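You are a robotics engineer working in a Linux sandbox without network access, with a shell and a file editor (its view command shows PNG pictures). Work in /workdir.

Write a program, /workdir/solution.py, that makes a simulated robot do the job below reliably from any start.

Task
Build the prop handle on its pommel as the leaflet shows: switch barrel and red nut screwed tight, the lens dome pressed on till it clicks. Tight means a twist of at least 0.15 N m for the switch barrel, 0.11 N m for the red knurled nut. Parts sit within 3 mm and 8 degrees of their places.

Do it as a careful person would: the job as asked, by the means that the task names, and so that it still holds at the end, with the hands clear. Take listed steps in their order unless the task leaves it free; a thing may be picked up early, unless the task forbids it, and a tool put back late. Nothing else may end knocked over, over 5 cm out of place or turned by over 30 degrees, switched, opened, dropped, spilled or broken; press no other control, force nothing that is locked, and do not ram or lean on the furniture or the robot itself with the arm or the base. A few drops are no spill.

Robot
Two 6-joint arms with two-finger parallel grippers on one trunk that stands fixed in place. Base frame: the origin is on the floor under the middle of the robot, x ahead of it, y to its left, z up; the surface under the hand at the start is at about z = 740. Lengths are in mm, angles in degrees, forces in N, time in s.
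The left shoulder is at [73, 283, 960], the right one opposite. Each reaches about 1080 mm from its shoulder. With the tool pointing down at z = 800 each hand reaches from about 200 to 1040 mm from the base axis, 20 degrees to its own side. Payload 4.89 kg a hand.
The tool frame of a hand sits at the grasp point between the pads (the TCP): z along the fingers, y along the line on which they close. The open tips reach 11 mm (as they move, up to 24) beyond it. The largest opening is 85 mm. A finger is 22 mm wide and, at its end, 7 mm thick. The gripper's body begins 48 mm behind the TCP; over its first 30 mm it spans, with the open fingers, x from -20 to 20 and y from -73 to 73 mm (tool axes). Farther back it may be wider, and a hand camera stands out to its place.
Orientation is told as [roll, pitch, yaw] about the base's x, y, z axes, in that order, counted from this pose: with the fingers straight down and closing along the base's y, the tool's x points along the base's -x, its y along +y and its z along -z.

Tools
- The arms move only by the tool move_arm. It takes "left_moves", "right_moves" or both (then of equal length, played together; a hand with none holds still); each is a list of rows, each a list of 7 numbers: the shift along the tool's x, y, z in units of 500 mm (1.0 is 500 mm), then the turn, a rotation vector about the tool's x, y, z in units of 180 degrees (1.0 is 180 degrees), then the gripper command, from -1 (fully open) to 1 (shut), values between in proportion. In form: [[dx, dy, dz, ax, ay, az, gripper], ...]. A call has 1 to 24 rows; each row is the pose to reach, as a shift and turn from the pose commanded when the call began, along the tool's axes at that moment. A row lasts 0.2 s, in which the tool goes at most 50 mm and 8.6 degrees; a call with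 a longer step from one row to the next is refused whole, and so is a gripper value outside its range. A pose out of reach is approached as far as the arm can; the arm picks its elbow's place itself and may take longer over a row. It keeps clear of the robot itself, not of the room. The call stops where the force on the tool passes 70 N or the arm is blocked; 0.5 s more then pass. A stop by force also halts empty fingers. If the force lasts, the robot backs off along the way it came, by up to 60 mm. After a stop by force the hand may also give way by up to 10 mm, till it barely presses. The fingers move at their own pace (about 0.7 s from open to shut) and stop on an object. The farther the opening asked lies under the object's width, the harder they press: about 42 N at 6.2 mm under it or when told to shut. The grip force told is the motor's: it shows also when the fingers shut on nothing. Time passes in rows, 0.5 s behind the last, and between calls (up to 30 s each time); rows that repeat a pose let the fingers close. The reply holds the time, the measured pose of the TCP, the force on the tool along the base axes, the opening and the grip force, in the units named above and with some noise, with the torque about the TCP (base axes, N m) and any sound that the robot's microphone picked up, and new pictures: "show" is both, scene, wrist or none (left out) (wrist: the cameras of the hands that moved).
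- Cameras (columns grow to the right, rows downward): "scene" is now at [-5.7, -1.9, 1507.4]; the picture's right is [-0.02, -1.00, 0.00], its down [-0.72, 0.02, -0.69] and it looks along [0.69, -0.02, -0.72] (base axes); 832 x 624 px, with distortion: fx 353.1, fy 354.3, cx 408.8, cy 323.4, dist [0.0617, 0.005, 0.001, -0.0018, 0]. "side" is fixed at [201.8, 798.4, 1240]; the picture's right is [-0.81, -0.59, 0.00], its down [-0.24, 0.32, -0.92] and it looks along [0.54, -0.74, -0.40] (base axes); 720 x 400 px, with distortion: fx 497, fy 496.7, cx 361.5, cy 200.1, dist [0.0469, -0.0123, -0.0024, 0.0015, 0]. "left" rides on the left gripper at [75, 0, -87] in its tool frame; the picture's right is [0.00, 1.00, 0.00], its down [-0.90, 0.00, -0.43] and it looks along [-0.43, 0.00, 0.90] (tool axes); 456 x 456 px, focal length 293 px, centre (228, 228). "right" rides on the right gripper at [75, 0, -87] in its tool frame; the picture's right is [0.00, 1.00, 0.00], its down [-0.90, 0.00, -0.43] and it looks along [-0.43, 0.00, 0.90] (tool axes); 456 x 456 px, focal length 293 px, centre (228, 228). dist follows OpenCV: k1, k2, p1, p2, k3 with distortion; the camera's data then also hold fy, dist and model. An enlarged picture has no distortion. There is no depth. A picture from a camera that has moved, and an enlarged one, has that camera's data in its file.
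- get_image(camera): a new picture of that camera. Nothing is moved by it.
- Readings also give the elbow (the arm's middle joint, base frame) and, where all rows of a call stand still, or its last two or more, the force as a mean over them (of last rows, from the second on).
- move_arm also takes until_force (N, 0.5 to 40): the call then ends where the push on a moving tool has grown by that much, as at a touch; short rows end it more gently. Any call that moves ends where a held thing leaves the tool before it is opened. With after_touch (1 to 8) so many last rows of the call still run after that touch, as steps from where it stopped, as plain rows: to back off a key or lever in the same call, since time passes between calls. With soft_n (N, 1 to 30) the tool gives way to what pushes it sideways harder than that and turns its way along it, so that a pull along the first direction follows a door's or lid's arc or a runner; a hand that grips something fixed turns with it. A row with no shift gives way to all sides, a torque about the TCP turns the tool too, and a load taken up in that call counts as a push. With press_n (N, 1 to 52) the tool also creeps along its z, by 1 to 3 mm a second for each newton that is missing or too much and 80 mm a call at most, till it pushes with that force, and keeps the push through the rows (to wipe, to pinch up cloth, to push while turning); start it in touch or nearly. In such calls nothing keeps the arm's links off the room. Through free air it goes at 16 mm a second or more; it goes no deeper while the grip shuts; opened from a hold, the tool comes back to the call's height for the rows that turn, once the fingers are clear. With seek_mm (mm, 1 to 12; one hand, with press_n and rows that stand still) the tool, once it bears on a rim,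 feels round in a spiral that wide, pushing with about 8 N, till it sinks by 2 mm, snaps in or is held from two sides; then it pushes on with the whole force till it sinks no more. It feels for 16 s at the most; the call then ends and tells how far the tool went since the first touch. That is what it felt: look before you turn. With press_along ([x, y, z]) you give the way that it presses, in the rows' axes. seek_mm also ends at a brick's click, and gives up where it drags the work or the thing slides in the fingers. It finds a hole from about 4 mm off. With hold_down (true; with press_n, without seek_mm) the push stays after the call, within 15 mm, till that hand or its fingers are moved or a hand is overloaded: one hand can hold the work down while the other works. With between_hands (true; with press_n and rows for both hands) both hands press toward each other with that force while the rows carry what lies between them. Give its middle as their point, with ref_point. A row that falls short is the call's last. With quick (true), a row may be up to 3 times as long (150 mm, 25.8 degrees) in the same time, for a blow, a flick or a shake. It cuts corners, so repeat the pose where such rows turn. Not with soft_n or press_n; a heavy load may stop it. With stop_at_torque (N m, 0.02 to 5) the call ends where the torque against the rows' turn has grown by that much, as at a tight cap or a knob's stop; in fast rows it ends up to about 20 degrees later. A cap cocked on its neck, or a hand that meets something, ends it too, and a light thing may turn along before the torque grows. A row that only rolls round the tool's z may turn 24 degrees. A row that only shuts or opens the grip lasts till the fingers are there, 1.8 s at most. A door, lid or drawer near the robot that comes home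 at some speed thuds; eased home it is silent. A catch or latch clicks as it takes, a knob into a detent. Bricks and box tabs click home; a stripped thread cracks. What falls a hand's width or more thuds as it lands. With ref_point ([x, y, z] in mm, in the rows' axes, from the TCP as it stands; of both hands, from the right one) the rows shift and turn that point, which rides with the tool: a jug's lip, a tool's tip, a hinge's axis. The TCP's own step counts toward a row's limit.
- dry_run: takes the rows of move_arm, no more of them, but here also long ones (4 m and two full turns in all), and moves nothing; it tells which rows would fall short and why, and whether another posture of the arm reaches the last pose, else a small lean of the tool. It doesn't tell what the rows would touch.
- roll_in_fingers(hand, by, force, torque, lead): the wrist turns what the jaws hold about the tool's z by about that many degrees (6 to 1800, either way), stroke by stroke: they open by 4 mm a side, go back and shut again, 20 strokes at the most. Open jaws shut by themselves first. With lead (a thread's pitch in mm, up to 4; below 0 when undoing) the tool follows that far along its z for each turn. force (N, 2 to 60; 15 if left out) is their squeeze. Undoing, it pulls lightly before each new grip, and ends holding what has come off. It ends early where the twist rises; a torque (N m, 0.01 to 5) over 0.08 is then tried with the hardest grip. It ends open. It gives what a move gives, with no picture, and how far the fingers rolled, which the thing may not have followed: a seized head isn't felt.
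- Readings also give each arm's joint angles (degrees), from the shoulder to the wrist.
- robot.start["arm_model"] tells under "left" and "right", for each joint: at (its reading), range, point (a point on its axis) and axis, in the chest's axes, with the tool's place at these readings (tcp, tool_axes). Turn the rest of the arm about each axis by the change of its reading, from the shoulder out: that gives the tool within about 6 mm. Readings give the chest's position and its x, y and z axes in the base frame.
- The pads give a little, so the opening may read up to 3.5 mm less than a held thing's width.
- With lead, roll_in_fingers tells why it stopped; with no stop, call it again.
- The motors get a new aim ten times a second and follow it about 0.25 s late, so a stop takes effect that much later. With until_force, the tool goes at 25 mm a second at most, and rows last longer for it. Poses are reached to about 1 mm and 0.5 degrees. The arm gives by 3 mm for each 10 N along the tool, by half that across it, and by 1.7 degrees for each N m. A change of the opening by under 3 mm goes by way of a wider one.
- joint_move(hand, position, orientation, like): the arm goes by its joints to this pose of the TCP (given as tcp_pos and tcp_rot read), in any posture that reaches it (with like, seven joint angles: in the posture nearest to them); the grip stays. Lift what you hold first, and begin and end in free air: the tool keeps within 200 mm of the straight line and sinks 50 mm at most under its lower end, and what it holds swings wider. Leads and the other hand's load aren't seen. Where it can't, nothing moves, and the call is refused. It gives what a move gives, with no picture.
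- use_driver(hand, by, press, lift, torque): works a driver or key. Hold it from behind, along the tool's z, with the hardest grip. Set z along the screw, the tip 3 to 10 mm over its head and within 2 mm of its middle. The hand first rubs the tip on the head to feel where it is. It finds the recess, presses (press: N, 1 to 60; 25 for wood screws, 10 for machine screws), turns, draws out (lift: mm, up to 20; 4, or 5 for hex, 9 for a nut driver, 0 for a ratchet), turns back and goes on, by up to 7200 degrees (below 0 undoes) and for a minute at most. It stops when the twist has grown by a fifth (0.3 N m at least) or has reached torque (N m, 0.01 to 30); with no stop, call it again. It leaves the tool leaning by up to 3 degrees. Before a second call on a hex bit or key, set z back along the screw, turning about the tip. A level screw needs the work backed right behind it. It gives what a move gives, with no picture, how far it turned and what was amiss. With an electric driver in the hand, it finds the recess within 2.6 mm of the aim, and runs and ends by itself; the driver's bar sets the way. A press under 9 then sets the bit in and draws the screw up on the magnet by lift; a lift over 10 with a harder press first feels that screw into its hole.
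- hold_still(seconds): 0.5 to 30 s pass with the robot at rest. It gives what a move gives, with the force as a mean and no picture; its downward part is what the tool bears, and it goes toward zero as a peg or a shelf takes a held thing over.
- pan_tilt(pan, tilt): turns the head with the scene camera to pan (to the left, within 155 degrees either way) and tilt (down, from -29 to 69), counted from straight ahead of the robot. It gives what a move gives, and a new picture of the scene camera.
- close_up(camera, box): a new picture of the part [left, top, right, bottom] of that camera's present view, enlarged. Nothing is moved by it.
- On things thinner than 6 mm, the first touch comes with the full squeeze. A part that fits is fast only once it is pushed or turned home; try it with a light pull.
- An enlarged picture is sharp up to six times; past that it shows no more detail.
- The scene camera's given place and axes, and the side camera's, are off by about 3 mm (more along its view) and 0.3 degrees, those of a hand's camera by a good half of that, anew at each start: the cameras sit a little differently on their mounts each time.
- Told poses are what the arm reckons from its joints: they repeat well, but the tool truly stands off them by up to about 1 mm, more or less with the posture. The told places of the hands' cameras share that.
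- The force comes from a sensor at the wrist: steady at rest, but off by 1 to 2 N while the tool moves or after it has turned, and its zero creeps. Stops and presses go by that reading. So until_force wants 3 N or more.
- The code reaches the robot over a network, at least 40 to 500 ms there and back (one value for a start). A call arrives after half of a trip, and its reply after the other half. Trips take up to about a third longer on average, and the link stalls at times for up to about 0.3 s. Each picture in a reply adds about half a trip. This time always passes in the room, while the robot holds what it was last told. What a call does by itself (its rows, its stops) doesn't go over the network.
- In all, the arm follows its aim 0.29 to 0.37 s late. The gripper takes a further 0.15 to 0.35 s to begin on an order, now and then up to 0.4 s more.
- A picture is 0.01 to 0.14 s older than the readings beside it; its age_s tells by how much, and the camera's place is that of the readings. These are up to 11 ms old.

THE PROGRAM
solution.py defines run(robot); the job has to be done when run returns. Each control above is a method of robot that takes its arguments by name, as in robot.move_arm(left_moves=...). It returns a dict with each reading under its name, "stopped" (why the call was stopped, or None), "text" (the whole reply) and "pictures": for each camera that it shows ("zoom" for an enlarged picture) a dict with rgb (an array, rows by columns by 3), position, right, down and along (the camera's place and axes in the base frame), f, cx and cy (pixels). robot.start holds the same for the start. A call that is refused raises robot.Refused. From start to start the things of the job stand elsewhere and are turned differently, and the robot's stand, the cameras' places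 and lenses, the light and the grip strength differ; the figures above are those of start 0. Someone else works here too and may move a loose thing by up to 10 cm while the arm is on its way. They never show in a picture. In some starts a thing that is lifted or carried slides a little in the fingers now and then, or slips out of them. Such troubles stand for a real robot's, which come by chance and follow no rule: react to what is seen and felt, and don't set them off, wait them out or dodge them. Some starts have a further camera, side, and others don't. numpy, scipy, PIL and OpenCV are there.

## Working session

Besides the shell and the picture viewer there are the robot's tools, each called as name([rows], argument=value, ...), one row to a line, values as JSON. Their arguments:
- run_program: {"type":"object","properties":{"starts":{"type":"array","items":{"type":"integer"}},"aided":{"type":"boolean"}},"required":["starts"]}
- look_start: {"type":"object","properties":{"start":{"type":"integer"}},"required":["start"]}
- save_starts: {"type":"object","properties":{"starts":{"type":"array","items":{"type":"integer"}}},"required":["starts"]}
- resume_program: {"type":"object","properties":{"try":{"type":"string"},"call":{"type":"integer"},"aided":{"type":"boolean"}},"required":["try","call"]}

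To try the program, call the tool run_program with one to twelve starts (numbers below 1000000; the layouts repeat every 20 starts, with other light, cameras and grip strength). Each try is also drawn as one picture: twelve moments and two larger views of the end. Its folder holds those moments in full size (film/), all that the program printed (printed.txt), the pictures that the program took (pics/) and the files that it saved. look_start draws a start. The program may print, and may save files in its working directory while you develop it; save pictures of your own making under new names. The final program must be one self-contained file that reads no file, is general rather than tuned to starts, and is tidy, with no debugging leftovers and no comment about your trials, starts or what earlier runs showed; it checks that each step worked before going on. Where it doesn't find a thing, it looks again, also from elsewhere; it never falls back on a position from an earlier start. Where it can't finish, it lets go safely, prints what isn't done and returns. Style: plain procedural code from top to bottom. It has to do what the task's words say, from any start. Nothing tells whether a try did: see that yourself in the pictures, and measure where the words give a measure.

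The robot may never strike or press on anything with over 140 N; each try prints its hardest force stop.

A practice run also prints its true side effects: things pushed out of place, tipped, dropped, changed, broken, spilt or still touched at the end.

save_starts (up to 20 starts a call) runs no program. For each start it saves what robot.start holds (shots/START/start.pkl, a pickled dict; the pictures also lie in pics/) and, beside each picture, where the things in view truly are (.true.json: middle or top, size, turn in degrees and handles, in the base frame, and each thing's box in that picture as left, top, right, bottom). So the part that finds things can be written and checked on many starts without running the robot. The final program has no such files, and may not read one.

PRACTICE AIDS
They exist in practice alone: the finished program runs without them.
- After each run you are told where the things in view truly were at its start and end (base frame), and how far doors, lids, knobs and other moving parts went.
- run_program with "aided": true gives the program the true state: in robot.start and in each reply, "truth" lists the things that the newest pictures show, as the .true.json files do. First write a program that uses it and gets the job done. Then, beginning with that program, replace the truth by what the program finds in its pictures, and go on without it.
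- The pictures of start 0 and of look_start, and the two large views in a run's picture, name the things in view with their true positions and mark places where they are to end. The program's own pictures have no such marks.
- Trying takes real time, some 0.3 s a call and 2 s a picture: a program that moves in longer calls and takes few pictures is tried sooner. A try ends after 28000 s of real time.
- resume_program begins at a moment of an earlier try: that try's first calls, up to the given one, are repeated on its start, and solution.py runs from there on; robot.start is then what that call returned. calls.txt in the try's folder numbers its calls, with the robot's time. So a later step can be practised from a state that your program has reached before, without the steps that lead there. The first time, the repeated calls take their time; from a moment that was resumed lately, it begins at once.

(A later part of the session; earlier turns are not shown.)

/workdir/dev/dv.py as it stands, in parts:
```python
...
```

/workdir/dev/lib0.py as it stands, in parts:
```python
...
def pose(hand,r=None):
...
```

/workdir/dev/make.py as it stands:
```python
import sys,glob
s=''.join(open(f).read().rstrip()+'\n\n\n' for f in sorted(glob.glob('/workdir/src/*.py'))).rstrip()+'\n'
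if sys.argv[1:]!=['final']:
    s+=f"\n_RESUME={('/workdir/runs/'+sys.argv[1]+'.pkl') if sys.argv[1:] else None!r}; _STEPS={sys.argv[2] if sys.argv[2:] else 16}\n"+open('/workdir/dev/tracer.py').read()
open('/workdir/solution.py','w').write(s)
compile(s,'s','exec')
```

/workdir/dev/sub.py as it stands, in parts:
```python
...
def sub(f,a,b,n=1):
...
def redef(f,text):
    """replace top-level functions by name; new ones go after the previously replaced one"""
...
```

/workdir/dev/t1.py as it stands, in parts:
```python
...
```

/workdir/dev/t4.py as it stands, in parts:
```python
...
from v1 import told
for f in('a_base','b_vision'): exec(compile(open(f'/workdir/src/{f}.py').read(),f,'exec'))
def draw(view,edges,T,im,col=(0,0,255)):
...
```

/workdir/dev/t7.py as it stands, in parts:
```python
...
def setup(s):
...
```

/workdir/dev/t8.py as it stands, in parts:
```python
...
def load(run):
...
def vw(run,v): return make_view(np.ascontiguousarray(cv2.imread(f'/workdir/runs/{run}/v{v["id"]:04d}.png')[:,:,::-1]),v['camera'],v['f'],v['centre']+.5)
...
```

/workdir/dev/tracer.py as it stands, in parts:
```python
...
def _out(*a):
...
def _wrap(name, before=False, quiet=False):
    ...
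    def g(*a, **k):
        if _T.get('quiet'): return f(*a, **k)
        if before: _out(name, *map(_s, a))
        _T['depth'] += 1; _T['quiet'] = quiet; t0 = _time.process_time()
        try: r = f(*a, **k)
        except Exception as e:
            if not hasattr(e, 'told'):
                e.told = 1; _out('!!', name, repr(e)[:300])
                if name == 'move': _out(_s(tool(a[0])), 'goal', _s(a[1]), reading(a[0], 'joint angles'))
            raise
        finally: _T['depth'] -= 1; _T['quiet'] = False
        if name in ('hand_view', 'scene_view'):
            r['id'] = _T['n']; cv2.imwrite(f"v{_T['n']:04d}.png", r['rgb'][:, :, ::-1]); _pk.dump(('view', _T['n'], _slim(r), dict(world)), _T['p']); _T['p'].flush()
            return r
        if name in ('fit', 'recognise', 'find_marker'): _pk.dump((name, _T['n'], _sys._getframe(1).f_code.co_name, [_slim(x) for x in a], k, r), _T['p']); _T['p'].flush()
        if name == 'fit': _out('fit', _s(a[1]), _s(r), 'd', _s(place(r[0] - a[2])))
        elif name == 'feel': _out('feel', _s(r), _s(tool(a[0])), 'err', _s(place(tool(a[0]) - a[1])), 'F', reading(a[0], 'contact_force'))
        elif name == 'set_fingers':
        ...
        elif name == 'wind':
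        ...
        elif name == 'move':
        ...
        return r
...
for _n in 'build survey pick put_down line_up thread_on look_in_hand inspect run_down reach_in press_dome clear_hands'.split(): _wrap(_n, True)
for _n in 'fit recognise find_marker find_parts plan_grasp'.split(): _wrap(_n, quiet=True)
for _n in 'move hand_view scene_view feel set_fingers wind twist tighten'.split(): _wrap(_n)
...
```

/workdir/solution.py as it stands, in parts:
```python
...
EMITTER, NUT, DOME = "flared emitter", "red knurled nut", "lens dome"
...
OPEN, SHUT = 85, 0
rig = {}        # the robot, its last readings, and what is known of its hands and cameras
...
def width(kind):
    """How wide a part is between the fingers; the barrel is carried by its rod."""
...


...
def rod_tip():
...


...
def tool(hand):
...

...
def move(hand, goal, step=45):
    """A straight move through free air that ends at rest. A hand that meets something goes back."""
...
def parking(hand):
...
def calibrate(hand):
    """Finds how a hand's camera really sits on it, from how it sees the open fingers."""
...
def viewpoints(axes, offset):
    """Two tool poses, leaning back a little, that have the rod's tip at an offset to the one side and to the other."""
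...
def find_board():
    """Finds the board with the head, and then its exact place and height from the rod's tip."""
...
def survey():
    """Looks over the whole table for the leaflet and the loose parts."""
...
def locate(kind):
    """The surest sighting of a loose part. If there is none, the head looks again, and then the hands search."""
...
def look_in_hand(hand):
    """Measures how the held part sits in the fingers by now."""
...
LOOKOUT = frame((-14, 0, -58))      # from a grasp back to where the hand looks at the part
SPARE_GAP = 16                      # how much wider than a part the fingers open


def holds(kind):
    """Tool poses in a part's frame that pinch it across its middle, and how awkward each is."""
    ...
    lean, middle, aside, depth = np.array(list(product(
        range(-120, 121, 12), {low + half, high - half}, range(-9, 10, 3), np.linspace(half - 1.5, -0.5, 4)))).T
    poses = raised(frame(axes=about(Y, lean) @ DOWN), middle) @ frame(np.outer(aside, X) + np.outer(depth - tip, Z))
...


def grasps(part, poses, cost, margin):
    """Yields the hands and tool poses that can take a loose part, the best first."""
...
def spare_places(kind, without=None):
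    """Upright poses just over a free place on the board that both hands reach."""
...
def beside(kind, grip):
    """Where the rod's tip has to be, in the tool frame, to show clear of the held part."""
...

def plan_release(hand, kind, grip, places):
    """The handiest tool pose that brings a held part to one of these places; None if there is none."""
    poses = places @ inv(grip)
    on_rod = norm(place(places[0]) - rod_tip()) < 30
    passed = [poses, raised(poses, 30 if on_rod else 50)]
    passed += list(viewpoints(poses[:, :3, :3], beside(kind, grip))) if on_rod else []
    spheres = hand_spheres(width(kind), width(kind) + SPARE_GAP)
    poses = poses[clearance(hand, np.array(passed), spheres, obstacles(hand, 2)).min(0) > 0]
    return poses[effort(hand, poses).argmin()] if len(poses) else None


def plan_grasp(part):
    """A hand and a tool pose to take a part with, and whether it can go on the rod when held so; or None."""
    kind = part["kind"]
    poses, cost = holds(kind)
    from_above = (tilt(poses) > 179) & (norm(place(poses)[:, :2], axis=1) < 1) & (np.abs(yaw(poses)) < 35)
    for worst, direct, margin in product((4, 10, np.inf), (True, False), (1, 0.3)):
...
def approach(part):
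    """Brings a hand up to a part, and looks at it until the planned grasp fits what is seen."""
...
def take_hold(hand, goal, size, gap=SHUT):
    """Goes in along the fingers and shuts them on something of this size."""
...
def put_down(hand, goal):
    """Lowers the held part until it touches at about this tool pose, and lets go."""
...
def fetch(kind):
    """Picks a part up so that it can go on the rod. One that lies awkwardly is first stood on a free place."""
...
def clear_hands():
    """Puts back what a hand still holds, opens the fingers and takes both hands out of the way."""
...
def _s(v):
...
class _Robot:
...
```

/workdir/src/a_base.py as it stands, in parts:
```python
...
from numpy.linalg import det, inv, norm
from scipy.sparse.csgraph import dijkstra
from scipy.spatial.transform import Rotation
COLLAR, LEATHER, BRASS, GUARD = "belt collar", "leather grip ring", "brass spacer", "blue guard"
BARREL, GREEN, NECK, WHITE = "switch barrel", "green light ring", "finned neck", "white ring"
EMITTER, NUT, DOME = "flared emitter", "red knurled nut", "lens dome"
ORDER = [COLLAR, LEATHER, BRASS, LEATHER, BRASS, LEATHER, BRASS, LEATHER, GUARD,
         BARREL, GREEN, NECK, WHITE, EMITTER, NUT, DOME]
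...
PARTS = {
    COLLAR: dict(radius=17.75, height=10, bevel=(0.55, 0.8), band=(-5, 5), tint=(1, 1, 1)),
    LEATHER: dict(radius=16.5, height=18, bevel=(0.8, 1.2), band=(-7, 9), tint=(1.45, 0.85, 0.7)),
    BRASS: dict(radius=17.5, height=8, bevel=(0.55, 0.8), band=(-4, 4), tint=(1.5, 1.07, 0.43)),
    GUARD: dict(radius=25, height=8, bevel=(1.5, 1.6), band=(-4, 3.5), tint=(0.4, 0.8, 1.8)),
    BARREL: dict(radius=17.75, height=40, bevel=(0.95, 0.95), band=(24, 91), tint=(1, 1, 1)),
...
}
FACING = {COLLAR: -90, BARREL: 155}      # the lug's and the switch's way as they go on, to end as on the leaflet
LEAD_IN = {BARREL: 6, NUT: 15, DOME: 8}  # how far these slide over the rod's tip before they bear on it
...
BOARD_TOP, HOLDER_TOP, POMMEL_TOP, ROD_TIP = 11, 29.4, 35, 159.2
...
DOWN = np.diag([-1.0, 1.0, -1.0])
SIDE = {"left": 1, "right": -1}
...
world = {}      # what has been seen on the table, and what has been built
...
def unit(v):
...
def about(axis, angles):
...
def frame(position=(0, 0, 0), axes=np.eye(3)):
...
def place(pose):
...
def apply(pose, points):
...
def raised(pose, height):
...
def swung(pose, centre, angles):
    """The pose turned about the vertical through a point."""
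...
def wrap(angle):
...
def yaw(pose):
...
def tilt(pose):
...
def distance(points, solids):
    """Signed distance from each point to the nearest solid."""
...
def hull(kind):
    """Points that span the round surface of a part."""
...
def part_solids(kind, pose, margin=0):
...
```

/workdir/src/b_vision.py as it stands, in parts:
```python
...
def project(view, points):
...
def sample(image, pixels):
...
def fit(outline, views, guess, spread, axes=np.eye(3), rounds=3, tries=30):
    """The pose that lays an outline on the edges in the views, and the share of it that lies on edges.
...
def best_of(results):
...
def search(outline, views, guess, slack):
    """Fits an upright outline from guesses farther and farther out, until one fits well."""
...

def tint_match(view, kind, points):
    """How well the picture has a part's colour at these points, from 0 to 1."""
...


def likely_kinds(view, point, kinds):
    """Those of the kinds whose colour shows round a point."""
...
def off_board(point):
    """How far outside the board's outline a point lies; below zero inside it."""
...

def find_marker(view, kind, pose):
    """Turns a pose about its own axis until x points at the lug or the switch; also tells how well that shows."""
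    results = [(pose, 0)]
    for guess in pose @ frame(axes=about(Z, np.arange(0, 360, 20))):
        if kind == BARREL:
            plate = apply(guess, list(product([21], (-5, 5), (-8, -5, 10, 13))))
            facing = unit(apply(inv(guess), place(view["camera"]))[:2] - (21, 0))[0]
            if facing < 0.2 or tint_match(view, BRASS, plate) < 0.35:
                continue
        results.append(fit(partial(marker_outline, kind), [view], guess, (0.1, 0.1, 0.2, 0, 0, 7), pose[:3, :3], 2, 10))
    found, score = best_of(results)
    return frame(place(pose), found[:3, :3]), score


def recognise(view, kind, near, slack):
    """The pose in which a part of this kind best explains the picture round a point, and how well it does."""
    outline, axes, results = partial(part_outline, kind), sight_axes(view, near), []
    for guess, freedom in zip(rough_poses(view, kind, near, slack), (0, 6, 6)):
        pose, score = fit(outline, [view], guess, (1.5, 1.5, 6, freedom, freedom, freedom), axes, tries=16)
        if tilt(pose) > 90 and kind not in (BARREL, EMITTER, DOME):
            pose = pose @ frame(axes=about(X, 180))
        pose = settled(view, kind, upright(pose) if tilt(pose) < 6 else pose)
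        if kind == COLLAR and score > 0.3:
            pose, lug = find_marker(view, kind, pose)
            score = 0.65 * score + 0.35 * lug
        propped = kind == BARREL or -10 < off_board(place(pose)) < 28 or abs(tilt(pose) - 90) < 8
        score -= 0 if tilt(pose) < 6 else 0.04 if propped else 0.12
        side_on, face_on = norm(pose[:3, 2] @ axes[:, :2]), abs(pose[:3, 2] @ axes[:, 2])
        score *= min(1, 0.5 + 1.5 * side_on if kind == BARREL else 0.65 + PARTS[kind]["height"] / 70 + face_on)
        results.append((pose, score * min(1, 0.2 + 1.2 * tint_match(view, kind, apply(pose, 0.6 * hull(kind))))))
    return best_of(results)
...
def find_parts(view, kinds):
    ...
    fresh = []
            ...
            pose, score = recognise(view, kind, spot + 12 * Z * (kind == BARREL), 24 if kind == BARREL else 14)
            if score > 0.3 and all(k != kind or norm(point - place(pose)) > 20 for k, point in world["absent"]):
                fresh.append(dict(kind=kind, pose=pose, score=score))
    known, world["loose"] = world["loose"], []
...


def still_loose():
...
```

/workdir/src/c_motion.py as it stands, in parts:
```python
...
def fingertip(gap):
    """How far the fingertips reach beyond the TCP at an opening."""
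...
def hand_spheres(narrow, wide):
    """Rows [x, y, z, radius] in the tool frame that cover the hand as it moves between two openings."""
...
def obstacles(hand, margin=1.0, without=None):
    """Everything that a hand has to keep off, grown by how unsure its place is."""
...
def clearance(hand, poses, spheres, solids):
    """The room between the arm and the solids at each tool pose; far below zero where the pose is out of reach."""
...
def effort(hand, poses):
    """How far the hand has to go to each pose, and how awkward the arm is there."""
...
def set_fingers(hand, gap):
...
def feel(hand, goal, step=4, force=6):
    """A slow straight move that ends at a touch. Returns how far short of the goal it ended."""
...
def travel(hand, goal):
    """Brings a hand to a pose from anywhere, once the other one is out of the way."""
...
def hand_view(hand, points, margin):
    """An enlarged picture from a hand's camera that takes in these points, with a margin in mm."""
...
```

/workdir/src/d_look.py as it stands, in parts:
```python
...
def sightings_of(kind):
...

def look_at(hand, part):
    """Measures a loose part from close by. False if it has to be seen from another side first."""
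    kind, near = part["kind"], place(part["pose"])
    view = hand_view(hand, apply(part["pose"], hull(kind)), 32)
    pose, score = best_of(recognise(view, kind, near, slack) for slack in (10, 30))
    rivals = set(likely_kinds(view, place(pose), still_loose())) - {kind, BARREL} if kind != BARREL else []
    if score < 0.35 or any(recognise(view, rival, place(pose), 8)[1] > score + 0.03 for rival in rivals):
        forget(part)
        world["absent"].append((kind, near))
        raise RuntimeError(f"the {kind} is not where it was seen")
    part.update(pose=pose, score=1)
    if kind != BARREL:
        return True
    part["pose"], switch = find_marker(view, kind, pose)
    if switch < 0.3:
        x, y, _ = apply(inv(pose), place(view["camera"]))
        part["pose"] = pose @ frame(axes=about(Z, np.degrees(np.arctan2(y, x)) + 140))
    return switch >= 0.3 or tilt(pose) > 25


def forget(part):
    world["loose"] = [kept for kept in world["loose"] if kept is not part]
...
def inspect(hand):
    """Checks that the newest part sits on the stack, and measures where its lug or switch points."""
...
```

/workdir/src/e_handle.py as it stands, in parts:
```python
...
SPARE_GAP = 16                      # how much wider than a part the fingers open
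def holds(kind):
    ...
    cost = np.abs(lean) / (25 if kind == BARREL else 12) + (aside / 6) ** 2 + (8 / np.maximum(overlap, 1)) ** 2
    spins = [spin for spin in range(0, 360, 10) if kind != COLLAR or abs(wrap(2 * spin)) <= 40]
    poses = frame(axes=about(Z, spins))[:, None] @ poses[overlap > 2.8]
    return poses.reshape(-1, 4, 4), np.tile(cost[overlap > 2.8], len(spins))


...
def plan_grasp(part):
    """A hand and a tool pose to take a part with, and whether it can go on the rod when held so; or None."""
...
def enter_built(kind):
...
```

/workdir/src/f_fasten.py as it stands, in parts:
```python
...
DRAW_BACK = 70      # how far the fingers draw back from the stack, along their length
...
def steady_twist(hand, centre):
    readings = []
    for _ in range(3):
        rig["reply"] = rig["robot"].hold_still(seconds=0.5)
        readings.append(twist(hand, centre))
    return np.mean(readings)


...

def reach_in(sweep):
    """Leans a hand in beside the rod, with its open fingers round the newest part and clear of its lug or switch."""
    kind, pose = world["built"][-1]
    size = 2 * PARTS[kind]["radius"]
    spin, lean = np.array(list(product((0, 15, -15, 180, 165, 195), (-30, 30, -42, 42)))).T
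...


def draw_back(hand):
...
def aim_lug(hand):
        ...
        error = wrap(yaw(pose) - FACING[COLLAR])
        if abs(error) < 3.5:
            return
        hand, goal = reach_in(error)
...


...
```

View /tmp/m.png

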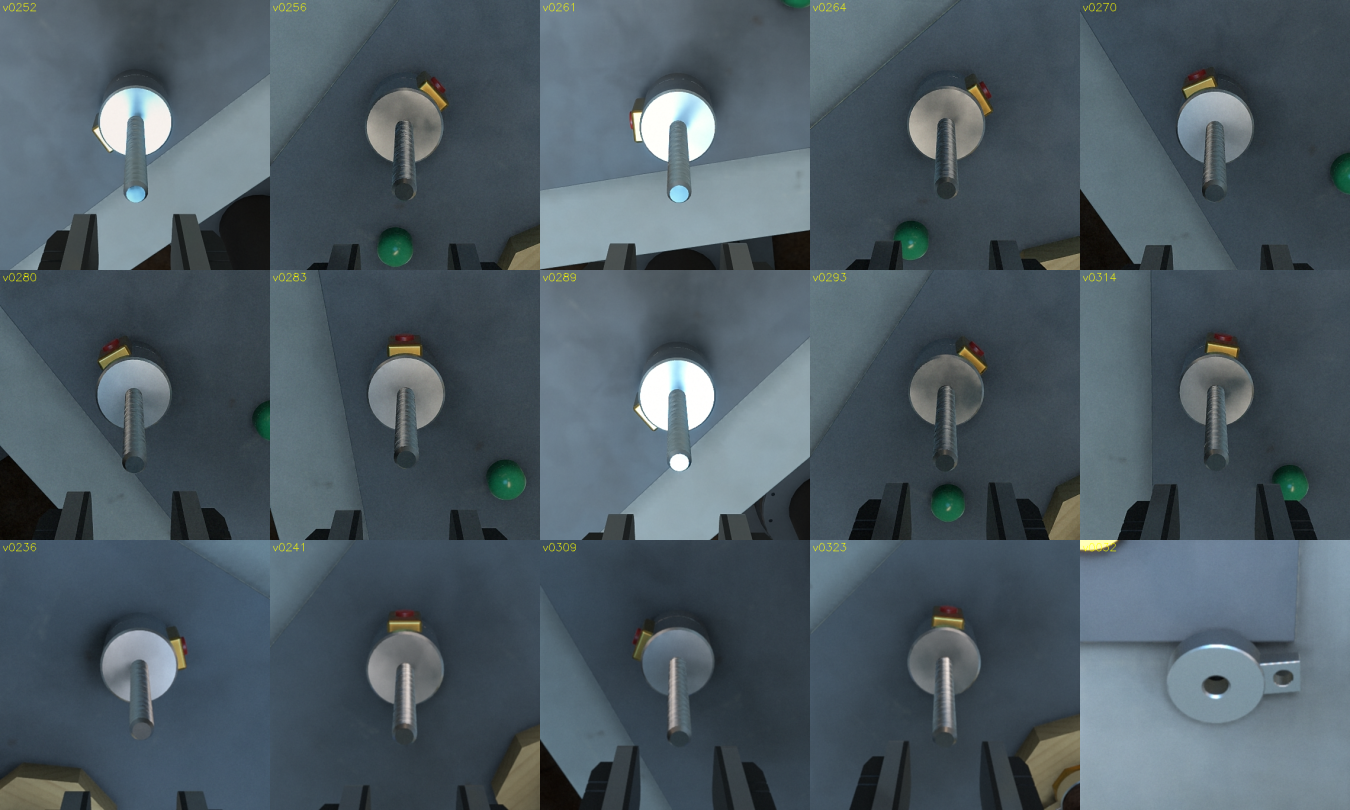

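```bash
cd /workdir/dev && python - <<'E'
from sub import *
redef('b_vision','''
def find_marker(view, kind, pose):
    """Turns a pose about its own axis until x points at the lug or the switch; also tells how well that shows."""
    found, score = find_switch(view, pose) if kind == BARREL else best_of(
        fit(partial(marker_outline, kind), [view], guess, (0.1, 0.1, 0.2, 0, 0, 7), pose[:3, :3], 2, 10)
        for guess in pose @ frame(axes=about(Z, np.arange(0, 360, 20))))
    return frame(place(pose), found[:3, :3]), score

def find_switch(view, pose):
    """The turn of the barrel at which its red button and the top of its brass plate lie on those colours."""
    guesses = pose @ frame(axes=about(Z, np.arange(0, 360, 2)))
    button = list(product([22], (-3, -1, 1, 3), (0, 2.5, 5)))
    plate = list(product((18.7, 20.3), np.linspace(-7.5, 7.5, 8), [15.6]))
    (r, g, b), (red, green, blue) = (colours(view, apply(guesses, points)).T for points in (button, plate))
    redness = np.clip(2 * r / np.maximum(g, b) - 2.8, 0, 1).mean(0)
    yellowness = np.clip(3 * np.minimum(red, green) / blue - 3.3, 0, 1).mean(0)
    facing = unit(apply(inv(guesses), [place(view["camera"])])[:, 0, :2] - (21, 0))[:, 0]
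    score = gaussian_filter1d(np.sqrt(redness * (0.15 + 0.85 * yellowness)) * (facing > -0.25), 3, mode="wrap")
    return guesses[score.argmax()], 0.7 * score.max()

def tint_match(view, kind, points):
    """How well the picture has a part's colour at these points, from 0 to 1."""
    colour = colours(view, points[None])[0]
    brightness = colour.mean(1)
    seen, wanted = colour / brightness[:, None] - 1, np.subtract(PARTS[kind]["tint"], 1)
    depth = np.clip(seen @ wanted / (wanted @ wanted + 1e-9), 0.65, 1.4)
    match = 1 / (1 + (norm(seen - depth[:, None] * wanted, axis=1) / (0.2 + 0.1 * norm(wanted) ** 2)) ** 4)
    darkest, brightest = {NECK: (0, 0.9), WHITE: (0.9, 99)}.get(kind, (0, 99))
    return np.mean(match * np.where((brightness > darkest) & (brightness < brightest), 1, 0.5))
''')
sub('b_vision','''def tint_match(''','''def colours(view, points):
    """The picture's colours at a table of points, over its own middle grey."""
    return (sample(view["rgb"], project(view, points)) + 4.0) / (view["grey"] + 4)


def tint_match(''')
sub('a_base','from scipy.sparse','from scipy.ndimage import gaussian_filter1d\nfrom scipy.sparse')
E
cat > t9.py <<'E'
from t8 import *
for run in sys.argv[1:]:
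    print(run,end=': ')
    for d in load(run):
        if d[0]=='find_marker' and d[3][1]==BARREL:
            v=vw(run,d[3][0]); T,s=find_marker(v,BARREL,d[3][2]); e=place(v['camera'])-place(T)
            print(f"{d[1]}{d[2][0]}@{np.degrees(np.arctan2(e[1],e[0])):.0f} [{yaw(d[5][0]):.0f} {d[5][1]:.2f}]>{yaw(T):.0f} {s:.2f}",end=' | ')
    print()
E
python t9.py 012_start2 012_start6 015_start28 016_start24 016_start27
```

```text
012_start2: 225l@-136 [-169 0.46]>-169 0.59 | 261i@-179 [-180 0.00]>-180 0.00 | 263i@-108 [180 0.00]>180 0.00 | 265i@111 [-180 0.00]>48 0.52 | 268i@-39 [19 0.27]>40 0.10 | 271i@41 [46 0.53]>46 0.58 | 332i@-179 [46 0.00]>46 0.00 | 334i@-109 [-76 0.57]>-76 0.57 | 380i@-179 [-135 0.52]>-134 0.54 | 
012_start6: 218l@-122 [-70 0.22]>-51 0.53 | 222l@48 [138 0.00]>-36 0.03 | 225l@-144 [-53 0.00]>-61 0.01 | 227l@-34 [-48 0.39]>-50 0.59 | 262i@-180 [-121 0.19]>-118 0.55 | 264i@-109 [-117 0.56]>-118 0.58 | 308i@-179 [-161 0.57]>-159 0.58 | 353i@-179 [-161 0.00]>-161 0.00 | 355i@-109 [-161 0.00]>-19 0.00 | 357i@110 [-161 0.00]>-161 0.00 | 360i@-39 [-4 0.62]>-5 0.57 | 408i@180 [-4 0.00]>-4 0.00 | 410i@-109 [-40 0.22]>-48 0.58 | 412i@110 [-4 0.00]>-4 0.00 | 415i@-39 [-47 0.51]>-46 0.58 | 459i@-180 [-47 0.00]>109 0.51 | 461i@-109 [-47 0.00]>-47 0.00 | 463i@110 [108 0.56]>107 0.58 | 509i@-179 [127 0.17]>108 0.50 | 511i@-109 [108 0.00]>108 0.00 | 513i@111 [106 0.57]>106 0.58 | 569i@-179 [-138 0.49]>-136 0.53 | 
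015_start28: 229l@-148 [-85 0.00]>-85 0.00 | 246l@-80 [-57 0.50]>-56 0.60 | 248l@-87 [-56 0.37]>-57 0.59 | 303i@-179 [155 0.00]>-115 0.51 | 305i@-109 [-113 0.55]>-113 0.58 | 365i@-180 [-153 0.61]>-155 0.59 | 433i@-179 [-143 0.20]>177 0.59 | 435i@-109 [172 0.44]>179 0.58 | 
016_start24: 227l@86 [88 0.04]>-90 0.00 | 231l@-45 [-61 0.00]>-61 0.00 | 234l@-3 [-89 0.00]>100 0.00 | 236l@-175 [107 0.17]>-89 0.00 | 252l@-40 [51 0.00]>51 0.00 | 256l@130 [84 0.25]>85 0.55 | 259l@-119 [-29 0.00]>-29 0.00 | 261l@-8 [81 0.00]>73 0.03 | 264l@141 [81 0.23]>85 0.55 | 267l@-108 [-18 0.00]>-18 0.00 | 270l@62 [83 0.39]>84 0.58 | 277l@-115 [-26 0.00]>-26 0.00 | 280l@56 [83 0.33]>84 0.58 | 283l@83 [53 0.13]>83 0.58 | 286l@-166 [-76 0.00]>-76 0.00 | 289l@-44 [46 0.00]>46 0.00 | 293l@125 [117 0.12]>85 0.55 | 297l@-125 [-35 0.00]>-35 0.00 | 304l@-115 [-27 0.00]>-27 0.00 | 308l@56 [83 0.37]>84 0.58 | 311l@73 [84 0.40]>85 0.58 | 314l@94 [84 0.47]>84 0.59 | 376i@-179 [-116 0.19]>-157 0.59 | 378i@-109 [-118 0.24]>-155 0.58 | 380i@110 [155 0.00]>155 0.00 | 383i@-40 [155 0.00]>155 0.00 | 387i@40 [155 0.00]>155 0.00 | 408i@-179 [-117 0.20]>-157 0.58 | 410i@-110 [-159 0.39]>-157 0.59 | 
016_start27: 229l@-114 [-26 0.00]>-26 0.00 | 233l@59 [107 0.07]>130 0.56 | 236l@-148 [158 0.09]>136 0.51 | 238l@-38 [51 0.00]>51 0.00 | 304l@-105 [-17 0.00]>-17 0.00 | 309l@67 [93 0.21]>130 0.57 | 314l@-141 [169 0.16]>141 0.24 | 318l@-32 [59 0.00]>59 0.00 | 323l@139 [133 0.37]>132 0.60 | 386i@-179 [-159 0.62]>-159 0.59 | 
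```

```bash
cd /workdir/dev && python - <<'E'
from sub import *
redef('d_look','''
def look_at(hand, part):
    """Measures a loose part from close by. False if it has to be seen from another side first."""
    kind, near = part["kind"], place(part["pose"])
    view = hand_view(hand, apply(part["pose"], hull(kind)), 32)
    pose, score = best_of(recognise(view, kind, near, slack) for slack in (10, 30))
    rivals = set(likely_kinds(view, place(pose), still_loose())) - {kind, BARREL} if kind != BARREL else []
    mistaken = any(recognise(view, rival, place(pose), 8)[1] > score + 0.03 for rival in rivals)
    if mistaken or score < (0.28 if kind == BARREL else 0.35):
        forget(part)
        world["absent"].append((kind, near))
        raise RuntimeError(f"the {kind} is not where it was seen")
    part.update(pose=pose, score=1)
    if kind != BARREL:
        return True
    part["pose"], switch = find_marker(view, kind, pose)
    if switch < 0.3:
        x, y, _ = apply(inv(pose), place(view["camera"]))
        part["pose"] = pose @ frame(axes=about(Z, np.degrees(np.arctan2(y, x)) + 150))
    return switch >= 0.3 or tilt(pose) > 25
''')
sub('b_vision','''            if score > 0.3 and all(k != kind or norm(point - place(pose)) > 20 for k, point in world["absent"]):
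''','''            score -= 0.2 * sum(k == kind and norm(point - place(pose)) < 20 for k, point in world["absent"])
            if score > 0.3:
''')
sub('e_handle','''    spins = [spin for spin in range(0, 360, 10) if kind != COLLAR or abs(wrap(2 * spin)) <= 40]
    poses = frame(axes=about(Z, spins))[:, None] @ poses[overlap > 2.8]
    return poses.reshape(-1, 4, 4), np.tile(cost[overlap > 2.8], len(spins))
''','''    spins = np.array([spin for spin in range(0, 360, 10) if kind != COLLAR or abs(wrap(2 * spin)) <= 120])
    towards_lug = (wrap(2 * spins) / 60) ** 2 * (kind == COLLAR)
    poses = frame(axes=about(Z, spins))[:, None] @ poses[overlap > 2.8]
    return poses.reshape(-1, 4, 4), np.add.outer(towards_lug, cost[overlap > 2.8]).ravel()
''')
sub('a_base','FACING = {COLLAR: -90, BARREL: 155} ','FACING = {COLLAR: -88, BARREL: 152} ')
redef('f_fasten','''
def plan_reach(sweep):
    """A hand, and a pose leaning in beside the rod, to turn the newest part clear of its lug or switch; or None."""
    kind, pose = world["built"][-1]
    size, spins = 2 * PARTS[kind]["radius"], np.add.outer((0, 180), (0, 12, -12, 24, -24)).flat
    spin, lean, depth = np.array(list(product(spins, (-30, 30, -36, 36, -42, 42), (3, 1.5)))).T
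    goals = pose @ frame(axes=about(Z, spin) @ about(Y, lean) @ DOWN)
    goals = goals @ frame(np.outer(PARTS[kind]["height"] / 3 - 6 + depth - fingertip(size), Z))
    passed = np.array([swung(goals, place(pose), -angle) @ frame(-back * Z)
                       for back, angle in product((DRAW_BACK, 0), (0, sweep / 2, sweep))])
    options = []
    for hand in SIDE:
        room = clearance(hand, passed, hand_spheres(size, size + SPARE_GAP), obstacles(hand, 2, pose)).min(0)
        costs = effort(hand, goals) + (wrap(2 * spin) / 40) ** 2 - depth
        options += [(cost, hand, k) for k, cost in enumerate(costs) if room[k] > 0.5]
    return next(((hand, goals[k]) for _, hand, k in sorted(options)), None)

def reach_in(sweep):
    """Brings open fingers round the newest part from the side."""
    kind, plan = world["built"][-1][0], plan_reach(sweep)
    if not plan:
        raise RuntimeError(f"neither hand gets at the {kind}")
    hand, goal = plan
    set_fingers(hand, 2 * PARTS[kind]["radius"] + SPARE_GAP)
    travel(hand, goal @ frame(-DRAW_BACK * Z))
    if feel(hand, goal, 5) > 2.5:
        draw_back(hand)
        raise RuntimeError(f"the fingers do not get round the {kind}")
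    return plan
''')
s=open('../src/f_fasten.py').read()
import re
m=re.search(r'(?ms)^def plan_reach\(.*?(?=^\S|\Z)',s); t=m[0]; s=s.replace(t,''); s=s.replace('def reach_in(',t.rstrip()+'\n\n\ndef reach_in('); open('../src/f_fasten.py','w').write(s)
sub('f_fasten','''        if abs(error) < 3.5:
''','''        if abs(error) < 3.5 or abs(error) < 5.5 and not plan_reach(error):
''')
p='tracer.py'; s=open(p).read()
s=s.replace("'fit recognise find_marker find_parts plan_grasp'","'fit search recognise find_marker find_parts plan_grasp'")
s=s.replace("('fit', 'recognise', 'find_marker')","('fit', 'search', 'recognise', 'find_marker')").replace("if name == 'fit': _out('fit',","if name in ('fit', 'search'): _out(name,")
open(p,'w').write(s)
E
cat > t10.py <<'E'
from t7 import *
for s in [0,2,4,6,7,8,9,12,17,19]:
    setup(s); out=[]
    for kind in ORDER[:10]:
        forget(sightings_of(kind)[0]); enter_built(kind)
        if kind in FACING:
            P=world['built'][-1][1]
            for e in ((4,-4,20,-20,60,-60,120,-120) if kind==COLLAR else range(0,360,30)):
                world['built'][-1]=kind,P@frame(axes=about(Z,e)); p=plan_reach(e if kind==COLLAR else 45)
                out.append(f"{e}:{p[0][0]}{180-tilt(p[1]):.0f}" if p else f'{e}:--')
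            world['built'][-1]=kind,P
    print(s,*out)
E
time python t10.py
```

```text
0 4:l36 -4:r36 20:l36 -20:r36 60:l36 -60:r36 120:l36 -120:r36 0:l30 30:r30 60:r30 90:r30 120:r30 150:l30 180:l30 210:r30 240:r30 270:r30 300:r30 330:l30
2 4:l36 -4:r36 20:l36 -20:r36 60:l36 -60:r36 120:r36 -120:l36 0:r30 30:r30 60:r30 90:r30 120:l30 150:l30 180:r30 210:r30 240:r30 270:r30 300:l30 330:l30
4 4:l36 -4:r36 20:l36 -20:r36 60:r42 -60:r36 120:r36 -120:r36 0:r30 30:r30 60:r30 90:r30 120:r30 150:l30 180:r30 210:r30 240:r30 270:r30 300:r30 330:l30
6 4:l36 -4:r36 20:l36 -20:r36 60:l36 -60:l42 120:r36 -120:l36 0:l30 30:l30 60:l30 90:r30 120:l30 150:l30 180:l30 210:l30 240:l30 270:r30 300:l30 330:l30
7 4:l36 -4:r36 20:l36 -20:r36 60:l36 -60:r36 120:-- -120:-- 0:l30 30:l30 60:r30 90:r30 120:l30 150:l30 180:l30 210:l30 240:r30 270:r30 300:l30 330:l30
8 4:l36 -4:r36 20:l36 -20:r36 60:l36 -60:r36 120:r36 -120:l36 0:l30 30:r30 60:r30 90:r30 120:l30 150:l30 180:l30 210:r30 240:r30 270:r30 300:l30 330:l30
9 4:l36 -4:r36 20:l36 -20:r36 60:r42 -60:r36 120:r36 -120:r42 0:r30 30:r30 60:r30 90:r30 120:r30 150:r30 180:r30 210:r30 240:r30 270:r30 300:r30 330:r30
12 4:l36 -4:r36 20:l36 -20:r36 60:l36 -60:r36 120:l36 -120:l36 0:l30 30:l30 60:r30 90:r30 120:l30 150:l30 180:l30 210:l30 240:r30 270:r30 300:l30 330:l30
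17 4:l36 -4:r36 20:l36 -20:r36 60:l36 -60:r36 120:l36 -120:l36 0:l30 30:l30 60:r30 90:r30 120:l30 150:l30 180:l30 210:l30 240:r30 270:r30 300:l30 330:l30
19 4:l36 -4:r36 20:l36 -20:r36 60:l36 -60:r36 120:r36 -120:l36 0:l30 30:l30 60:r30 90:r30 120:l30 150:l30 180:l30 210:l30 240:r30 270:r30 300:l30 330:l30
real	0m7.592s
user	0m6.955s
sys	0m0.632s
```

```bash
cd /workdir/dev && python - <<'E'
from sub import *
sub('f_fasten','''    for _ in range(3):
        pose = inspect(hand)
        error = wrap(yaw(pose) - FACING[COLLAR])
''','''    for _ in range(5):
        pose = inspect(hand)
        error = np.clip(wrap(yaw(pose) - FACING[COLLAR]), -60, 60)
''')
E
cat > t11.py <<'E'
from t7 import *
R=np.random.default_rng(int(sys.argv[1])); kinds=[k for k in dict.fromkeys(ORDER) if k[:3] in sys.argv[2]]; cats=sys.argv[3].split(','); N=int(sys.argv[4])
def rest(kind,T):
    B=world['board']; pts=apply(T,np.vstack([hull(kind),hull(kind)*[.5,.5,1],hull(kind)*[0,0,1]]+([[(30.5,6.75,-3),(30.5,-6.75,-3)]] if kind==COLLAR else [])+([np.outer(np.arange(20,91,5),Z)] if kind==BARREL else [])))
    g=np.array([B[2,3]+(HOLDER_TOP if norm((p-place(B))[:2])<45 else BOARD_TOP if off_board(p)<0 else 0) for p in pts])
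    return raised(T,(g-pts[:,2]).max())
def draw_pose(kind,cat):
    B=world['board']; r=PARTS[kind]['radius']; h=PARTS[kind]['height']; spin=about(Z,R.uniform(0,360))
    if cat=='edge':
        e=R.choice(['near','far','far','side']); p,d={'near':((-180,R.uniform(-350,350)),180),'far':((98,R.uniform(-350,350)),0),'side':((R.uniform(-170,90),360),90)}[e]
        if e=='side' and R.random()<.5: p,d=(p[0],-360),-90
        rb=13.5 if kind==EMITTER else r
        a=R.uniform(np.degrees(np.arcsin(min(11/(2*rb),1))),45)
        return B@frame((*p,0),about(Z,d))@frame((11/np.tan(np.radians(a)),0,0),about(Y,a))@frame((-rb,0,h/2),spin)
    if cat=='holder':
        return B@frame(axes=about(Z,R.uniform(0,360)))@frame((45+r+R.uniform(0,8),0,BOARD_TOP+h/2),spin if kind!=COLLAR else about(Z,R.uniform(-110,110)))
    p=(R.uniform(-220,150),R.uniform(-450,450),0)
    if cat=='side': return rest(kind,B@frame(p,about(Z,R.uniform(0,360))@about(Y,90)@(about(Z,R.choice([-50,50])) if kind==COLLAR else spin)))
    if cat=='flip': return rest(kind,B@frame(p,about(Y,180)@spin))
    if cat=='flat': return rest(kind,B@frame(p,spin))
for kind in kinds:
  for cat in cats:
    res=[]; tm=[]
    for n in range(N):
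        s=R.choice([0,2,4,6,7,8,9,12,17,19]); setup(s)
        for k in ORDER[:ORDER.index(kind)]: forget(sightings_of(k)[0]); enter_built(k)
        forget(sightings_of(kind)[0]); world['loose']=[p for p in world['loose'] if p['score']>.5]
        while True:
            T=draw_pose(kind,cat)
            if distance(apply(T,hull(kind)),sum((part_solids(p['kind'],p['pose']) for p in world['loose']),[])).min()>20 and (cat=='holder' or norm((apply(T,hull(kind))-place(world['board']))[:,:2],axis=1).min()>55): break
        part=dict(kind=kind,pose=T,score=1); world['loose'].append(part); t0=time.time(); p=plan_grasp(part); tm.append(time.time()-t0)
        res.append('-' if not p else 'D' if p[2] else 'i')
        if not p and sys.argv[5:]: print('   fail',s,kind,cat,(place(T)-place(world['board'])).round(),round(tilt(T)),T[:3,2].round(1),T[:3,0].round(1))
    print(kind,cat,''.join(res),'max %.0fs'%max(tm),flush=True)
E
(python t11.py 1 bel edge,holder,flat,side 20 v > /tmp/a.txt & python t11.py 2 bra,lea,blu,whi,fla,red,len,swi edge,holder,side,flip 6 > /tmp/b.txt; wait); cat /tmp/a.txt; paste - - - - < /tmp/b.txt
```

```text
belt collar edge DDDDDDDDDDDDDDDDDDDD max 1s
belt collar holder DDDDDDDDDDDDDDDDDDDD max 1s
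belt collar flat DDDDDDDDDDDDDDDDDDDD max 0s
   fail 19 belt collar side [143. 209.  25.] 90 [ 0.5 -0.9  0. ] [-0.7 -0.4 -0.6]
belt collar side iDiDD-DDDDDDiDiiDDDD max 2s
leather grip ring edge DDDDDD max 0s	leather grip ring holder DDDDDD max 0s	leather grip ring side DDDDDD max 1s	leather grip ring flip ------ max 7s
brass spacer edge DDDDDD max 0s	brass spacer holder DDDDDD max 0s	brass spacer side DDDDDD max 1s	brass spacer flip ------ max 5s
blue guard edge DDDDDD max 0s	blue guard holder DDDDDD max 0s	blue guard side DDDDDD max 0s	blue guard flip ------ max 6s
switch barrel edge iiiiDi max 0s	switch barrel holder DDDDDD max 0s	switch barrel side iiiiii max 0s	switch barrel flip ------ max 12s
white ring edge DDDDDD max 0s	white ring holder DDDDDD max 1s	white ring side DDDDDD max 0s	white ring flip ------ max 6s
flared emitter edge DDDDDD max 0s	flared emitter holder DDDDDD max 0s	flared emitter side DDDDDD max 1s	flared emitter flip ------ max 7s
red knurled nut edge DDDDDD max 0s	red knurled nut holder DDDDDD max 0s	red knurled nut side DDDDDD max 0s	red knurled nut flip ------ max 7s
lens dome edge DDDDDD max 0s	lens dome holder DDDDDD max 2s	lens dome side DDDDDD max 6s	lens dome flip ------ max 7s
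```

```bash
cd /workdir/dev && python - <<'E'
from sub import *
redef('e_handle','''
def plan_release(hand, kind, grip, places):
    """The handiest tool pose that brings a held part to one of these places; None if there is none."""
    on_rod = norm(place(places[0]) - rod_tip()) < 30
    spheres, pivot = hand_spheres(width(kind), width(kind) + SPARE_GAP), place(grip)
    for lean in SELF_RIGHTING if kind in (EMITTER, DOME) and not on_rod else [0]:
        poses = places @ inv(grip) @ frame(pivot, about(Y, lean)) @ frame(-pivot)
        foot, lowest = (apply(pose, hull(kind))[:, 2].min() for pose in (places[0], poses[0] @ grip))
        poses = raised(poses, foot - lowest)
        passed = [poses, raised(poses, 30 if on_rod else 50)]
        passed += list(viewpoints(poses[:, :3, :3], beside(kind, grip))) if on_rod else []
        poses = poses[clearance(hand, np.array(passed), spheres, obstacles(hand, 2)).min(0) > 0]
        if len(poses):
            return poses[effort(hand, poses).argmin()]
    return None
''')
sub('e_handle','''SPARE_GAP = 16                      # how much wider than a part the fingers open
''','''SPARE_GAP = 16                      # how much wider than a part the fingers open
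SELF_RIGHTING = 0, 48, -48, 60, -60, 66, -66, 72, -72   # leans from which a tapered part drops onto its foot
''')
sub('e_handle','range(-120, 121, 12)','range(-132, 133, 12)')
E
python t11.py 2 fla,len flip,side 6 v
cd .. && python dev/make.py && cat >> solution.py <<'E'

def run(robot):
  _out('start'); robot=_Robot(robot)
  try:
    rig.update(robot=robot, reply=robot.start, gap=dict.fromkeys(SIDE, OPEN), lens={}, held={}, heard='')
    world.update(built=[], loose=[], absent=[], done=0, setbacks=0)
    for hand in SIDE: calibrate(hand); move(hand, parking(hand))
    find_board(); survey()
    for kind in (EMITTER, DOME):
        part=locate(kind); hand,goal,_=approach(part)
        poses,cost=holds(kind); L=180-tilt(poses)
        use=(abs(L-60)<1)
        hand,goal=next(grasps(part,part['pose']@poses[use],cost[use],1))
        set_fingers(hand,width(kind)+SPARE_GAP); travel(hand,goal@LOOKOUT); take_hold(hand,goal,width(kind))
        grip=inv(tool(hand))@part['pose']; rig['held'][hand]=kind,grip,goal; forget(part); move(hand,raised(goal,45))
        g=plan_release(hand,kind,grip,spare_places(kind)@frame(axes=about(X,180)))
        _out('flip',_s(g@grip)); put_down(hand,g); survey()
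        for n in range(4):
            try:
                hand=fetch(kind); _out('held',_s(look_in_hand(hand))); clear_hands(); break
            except RuntimeError as e: clear_hands(); survey()
    survey()
  except Exception: _out(_tb.format_exc())
E
```

```text
flared emitter flip iiiiii max 8s
flared emitter side DDDDDD max 1s
lens dome flip iiiiii max 8s
lens dome side DDDDDD max 1s
```

run_program(starts=[3,5], aided=true)

```text
start 3: the program ran to its end; ended at 284 s after 85 calls; force stops 0; side effects: sh dome is still touched; picture: runs/017_start3/film.png
truly, at the start (base frame, mm): belt collar middle [497.0, 66.0, 752.0], turned 35.0 degrees; leather grip ring middle [828.0, 247.0, 749.0], turned -120.0 degrees; brass spacer middle [763.0, -33.0, 755.0], turned 154.0 degrees; leather grip ring middle [547.0, -82.0, 760.0], turned 155.0 degrees; brass spacer middle [800.0, 100.0, 750.0], turned 154.0 degrees; leather grip ring middle [618.0, 180.0, 760.0], turned 178.0 degrees; brass spacer middle [522.0, -8.0, 755.0], turned 60.0 degrees; leather grip ring middle [519.0, 234.0, 760.0], turned 10.0 degrees; blue guard middle [557.0, -330.0, 755.0], turned 30.0 degrees; green light ring middle [796.0, -406.0, 752.0], turned -87.0 degrees; finned neck middle [755.0, -269.0, 758.0], turned -29.0 degrees; white ring middle [594.0, -192.0, 755.0], turned -163.0 degrees; flared emitter middle [592.0, -409.0, 760.0], turned 143.0 degrees; switch barrel middle [650.0, 14.0, 806.0], turned 125.0 degrees; red knurled nut middle [467.0, -230.0, 746.0], turned -72.0 degrees; green lens dome middle [724.0, -411.0, 759.0], turned -121.0 degrees
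truly, at the end (base frame, mm): belt collar middle [497.0, 66.0, 752.0], turned 35.0 degrees; leather grip ring middle [828.0, 247.0, 749.0], turned -120.0 degrees; brass spacer middle [763.0, -33.0, 755.0], turned 154.0 degrees; leather grip ring middle [547.0, -82.0, 760.0], turned 155.0 degrees; brass spacer middle [800.0, 100.0, 750.0], turned 154.0 degrees; leather grip ring middle [618.0, 180.0, 760.0], turned 178.0 degrees; brass spacer middle [522.0, -8.0, 755.0], turned 59.0 degrees; leather grip ring middle [519.0, 234.0, 760.0], turned 10.0 degrees; blue guard middle [557.0, -330.0, 755.0], turned 30.0 degrees; green light ring middle [796.0, -406.0, 752.0], turned -87.0 degrees; finned neck middle [755.0, -269.0, 758.0], turned -29.0 degrees; white ring middle [594.0, -192.0, 755.0], turned -163.0 degrees; flared emitter middle [566.0, 57.0, 760.0], turned 52.0 degrees; switch barrel middle [650.0, 14.0, 806.0], turned 125.0 degrees; red knurled nut middle [467.0, -230.0, 746.0], turned -72.0 degrees; green lens dome middle [724.0, -412.0, 804.0], turned -121.0 degrees

start 5: the program ran to its end; ended at 276 s after 77 calls; force stops 0; side effects: none; picture: runs/017_start5/film.png
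truly, at the start (base frame, mm): belt collar middle [618.0, 178.0, 756.0], turned 2.0 degrees; leather grip ring middle [689.0, 115.0, 760.0], turned 14.0 degrees; brass spacer middle [726.0, 173.0, 755.0], turned 79.0 degrees; leather grip ring middle [426.0, 87.0, 749.0], turned 72.0 degrees; brass spacer middle [488.0, -101.0, 755.0], turned -96.0 degrees; leather grip ring middle [488.0, 159.0, 760.0], turned -169.0 degrees; brass spacer middle [558.0, 356.0, 744.0], turned -71.0 degrees; leather grip ring middle [576.0, 81.0, 760.0], turned 132.0 degrees; blue guard middle [561.0, -143.0, 755.0], turned -86.0 degrees; green light ring middle [753.0, -137.0, 750.0], turned 3.0 degrees; finned neck middle [490.0, -24.0, 758.0], turned 69.0 degrees; white ring middle [485.0, -399.0, 755.0], turned -97.0 degrees; flared emitter middle [579.0, -424.0, 754.0], turned -132.0 degrees; switch barrel middle [641.0, -447.0, 795.0], turned 2.0 degrees; red knurled nut middle [421.0, -80.0, 746.0], turned -143.0 degrees; green lens dome middle [728.0, -331.0, 759.0], turned 49.0 degrees
truly, at the end (base frame, mm): belt collar middle [618.0, 178.0, 756.0], turned 2.0 degrees; leather grip ring middle [689.0, 115.0, 760.0], turned 14.0 degrees; brass spacer middle [726.0, 173.0, 755.0], turned 79.0 degrees; leather grip ring middle [426.0, 87.0, 749.0], turned 72.0 degrees; brass spacer middle [488.0, -101.0, 755.0], turned -96.0 degrees; leather grip ring middle [488.0, 159.0, 760.0], turned -169.0 degrees; brass spacer middle [558.0, 356.0, 744.0], turned -71.0 degrees; leather grip ring middle [576.0, 81.0, 760.0], turned 132.0 degrees; blue guard middle [561.0, -143.0, 755.0], turned -86.0 degrees; green light ring middle [753.0, -137.0, 750.0], turned 3.0 degrees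; finned neck middle [490.0, -24.0, 758.0], turned 69.0 degrees; white ring middle [485.0, -399.0, 755.0], turned -97.0 degrees; flared emitter middle [512.0, -214.0, 760.0], turned -119.0 degrees; switch barrel middle [641.0, -447.0, 795.0], turned 2.0 degrees; red knurled nut middle [421.0, -80.0, 746.0], turned -143.0 degrees; green lens dome middle [728.0, -331.0, 759.0], turned 49.0 degrees
```

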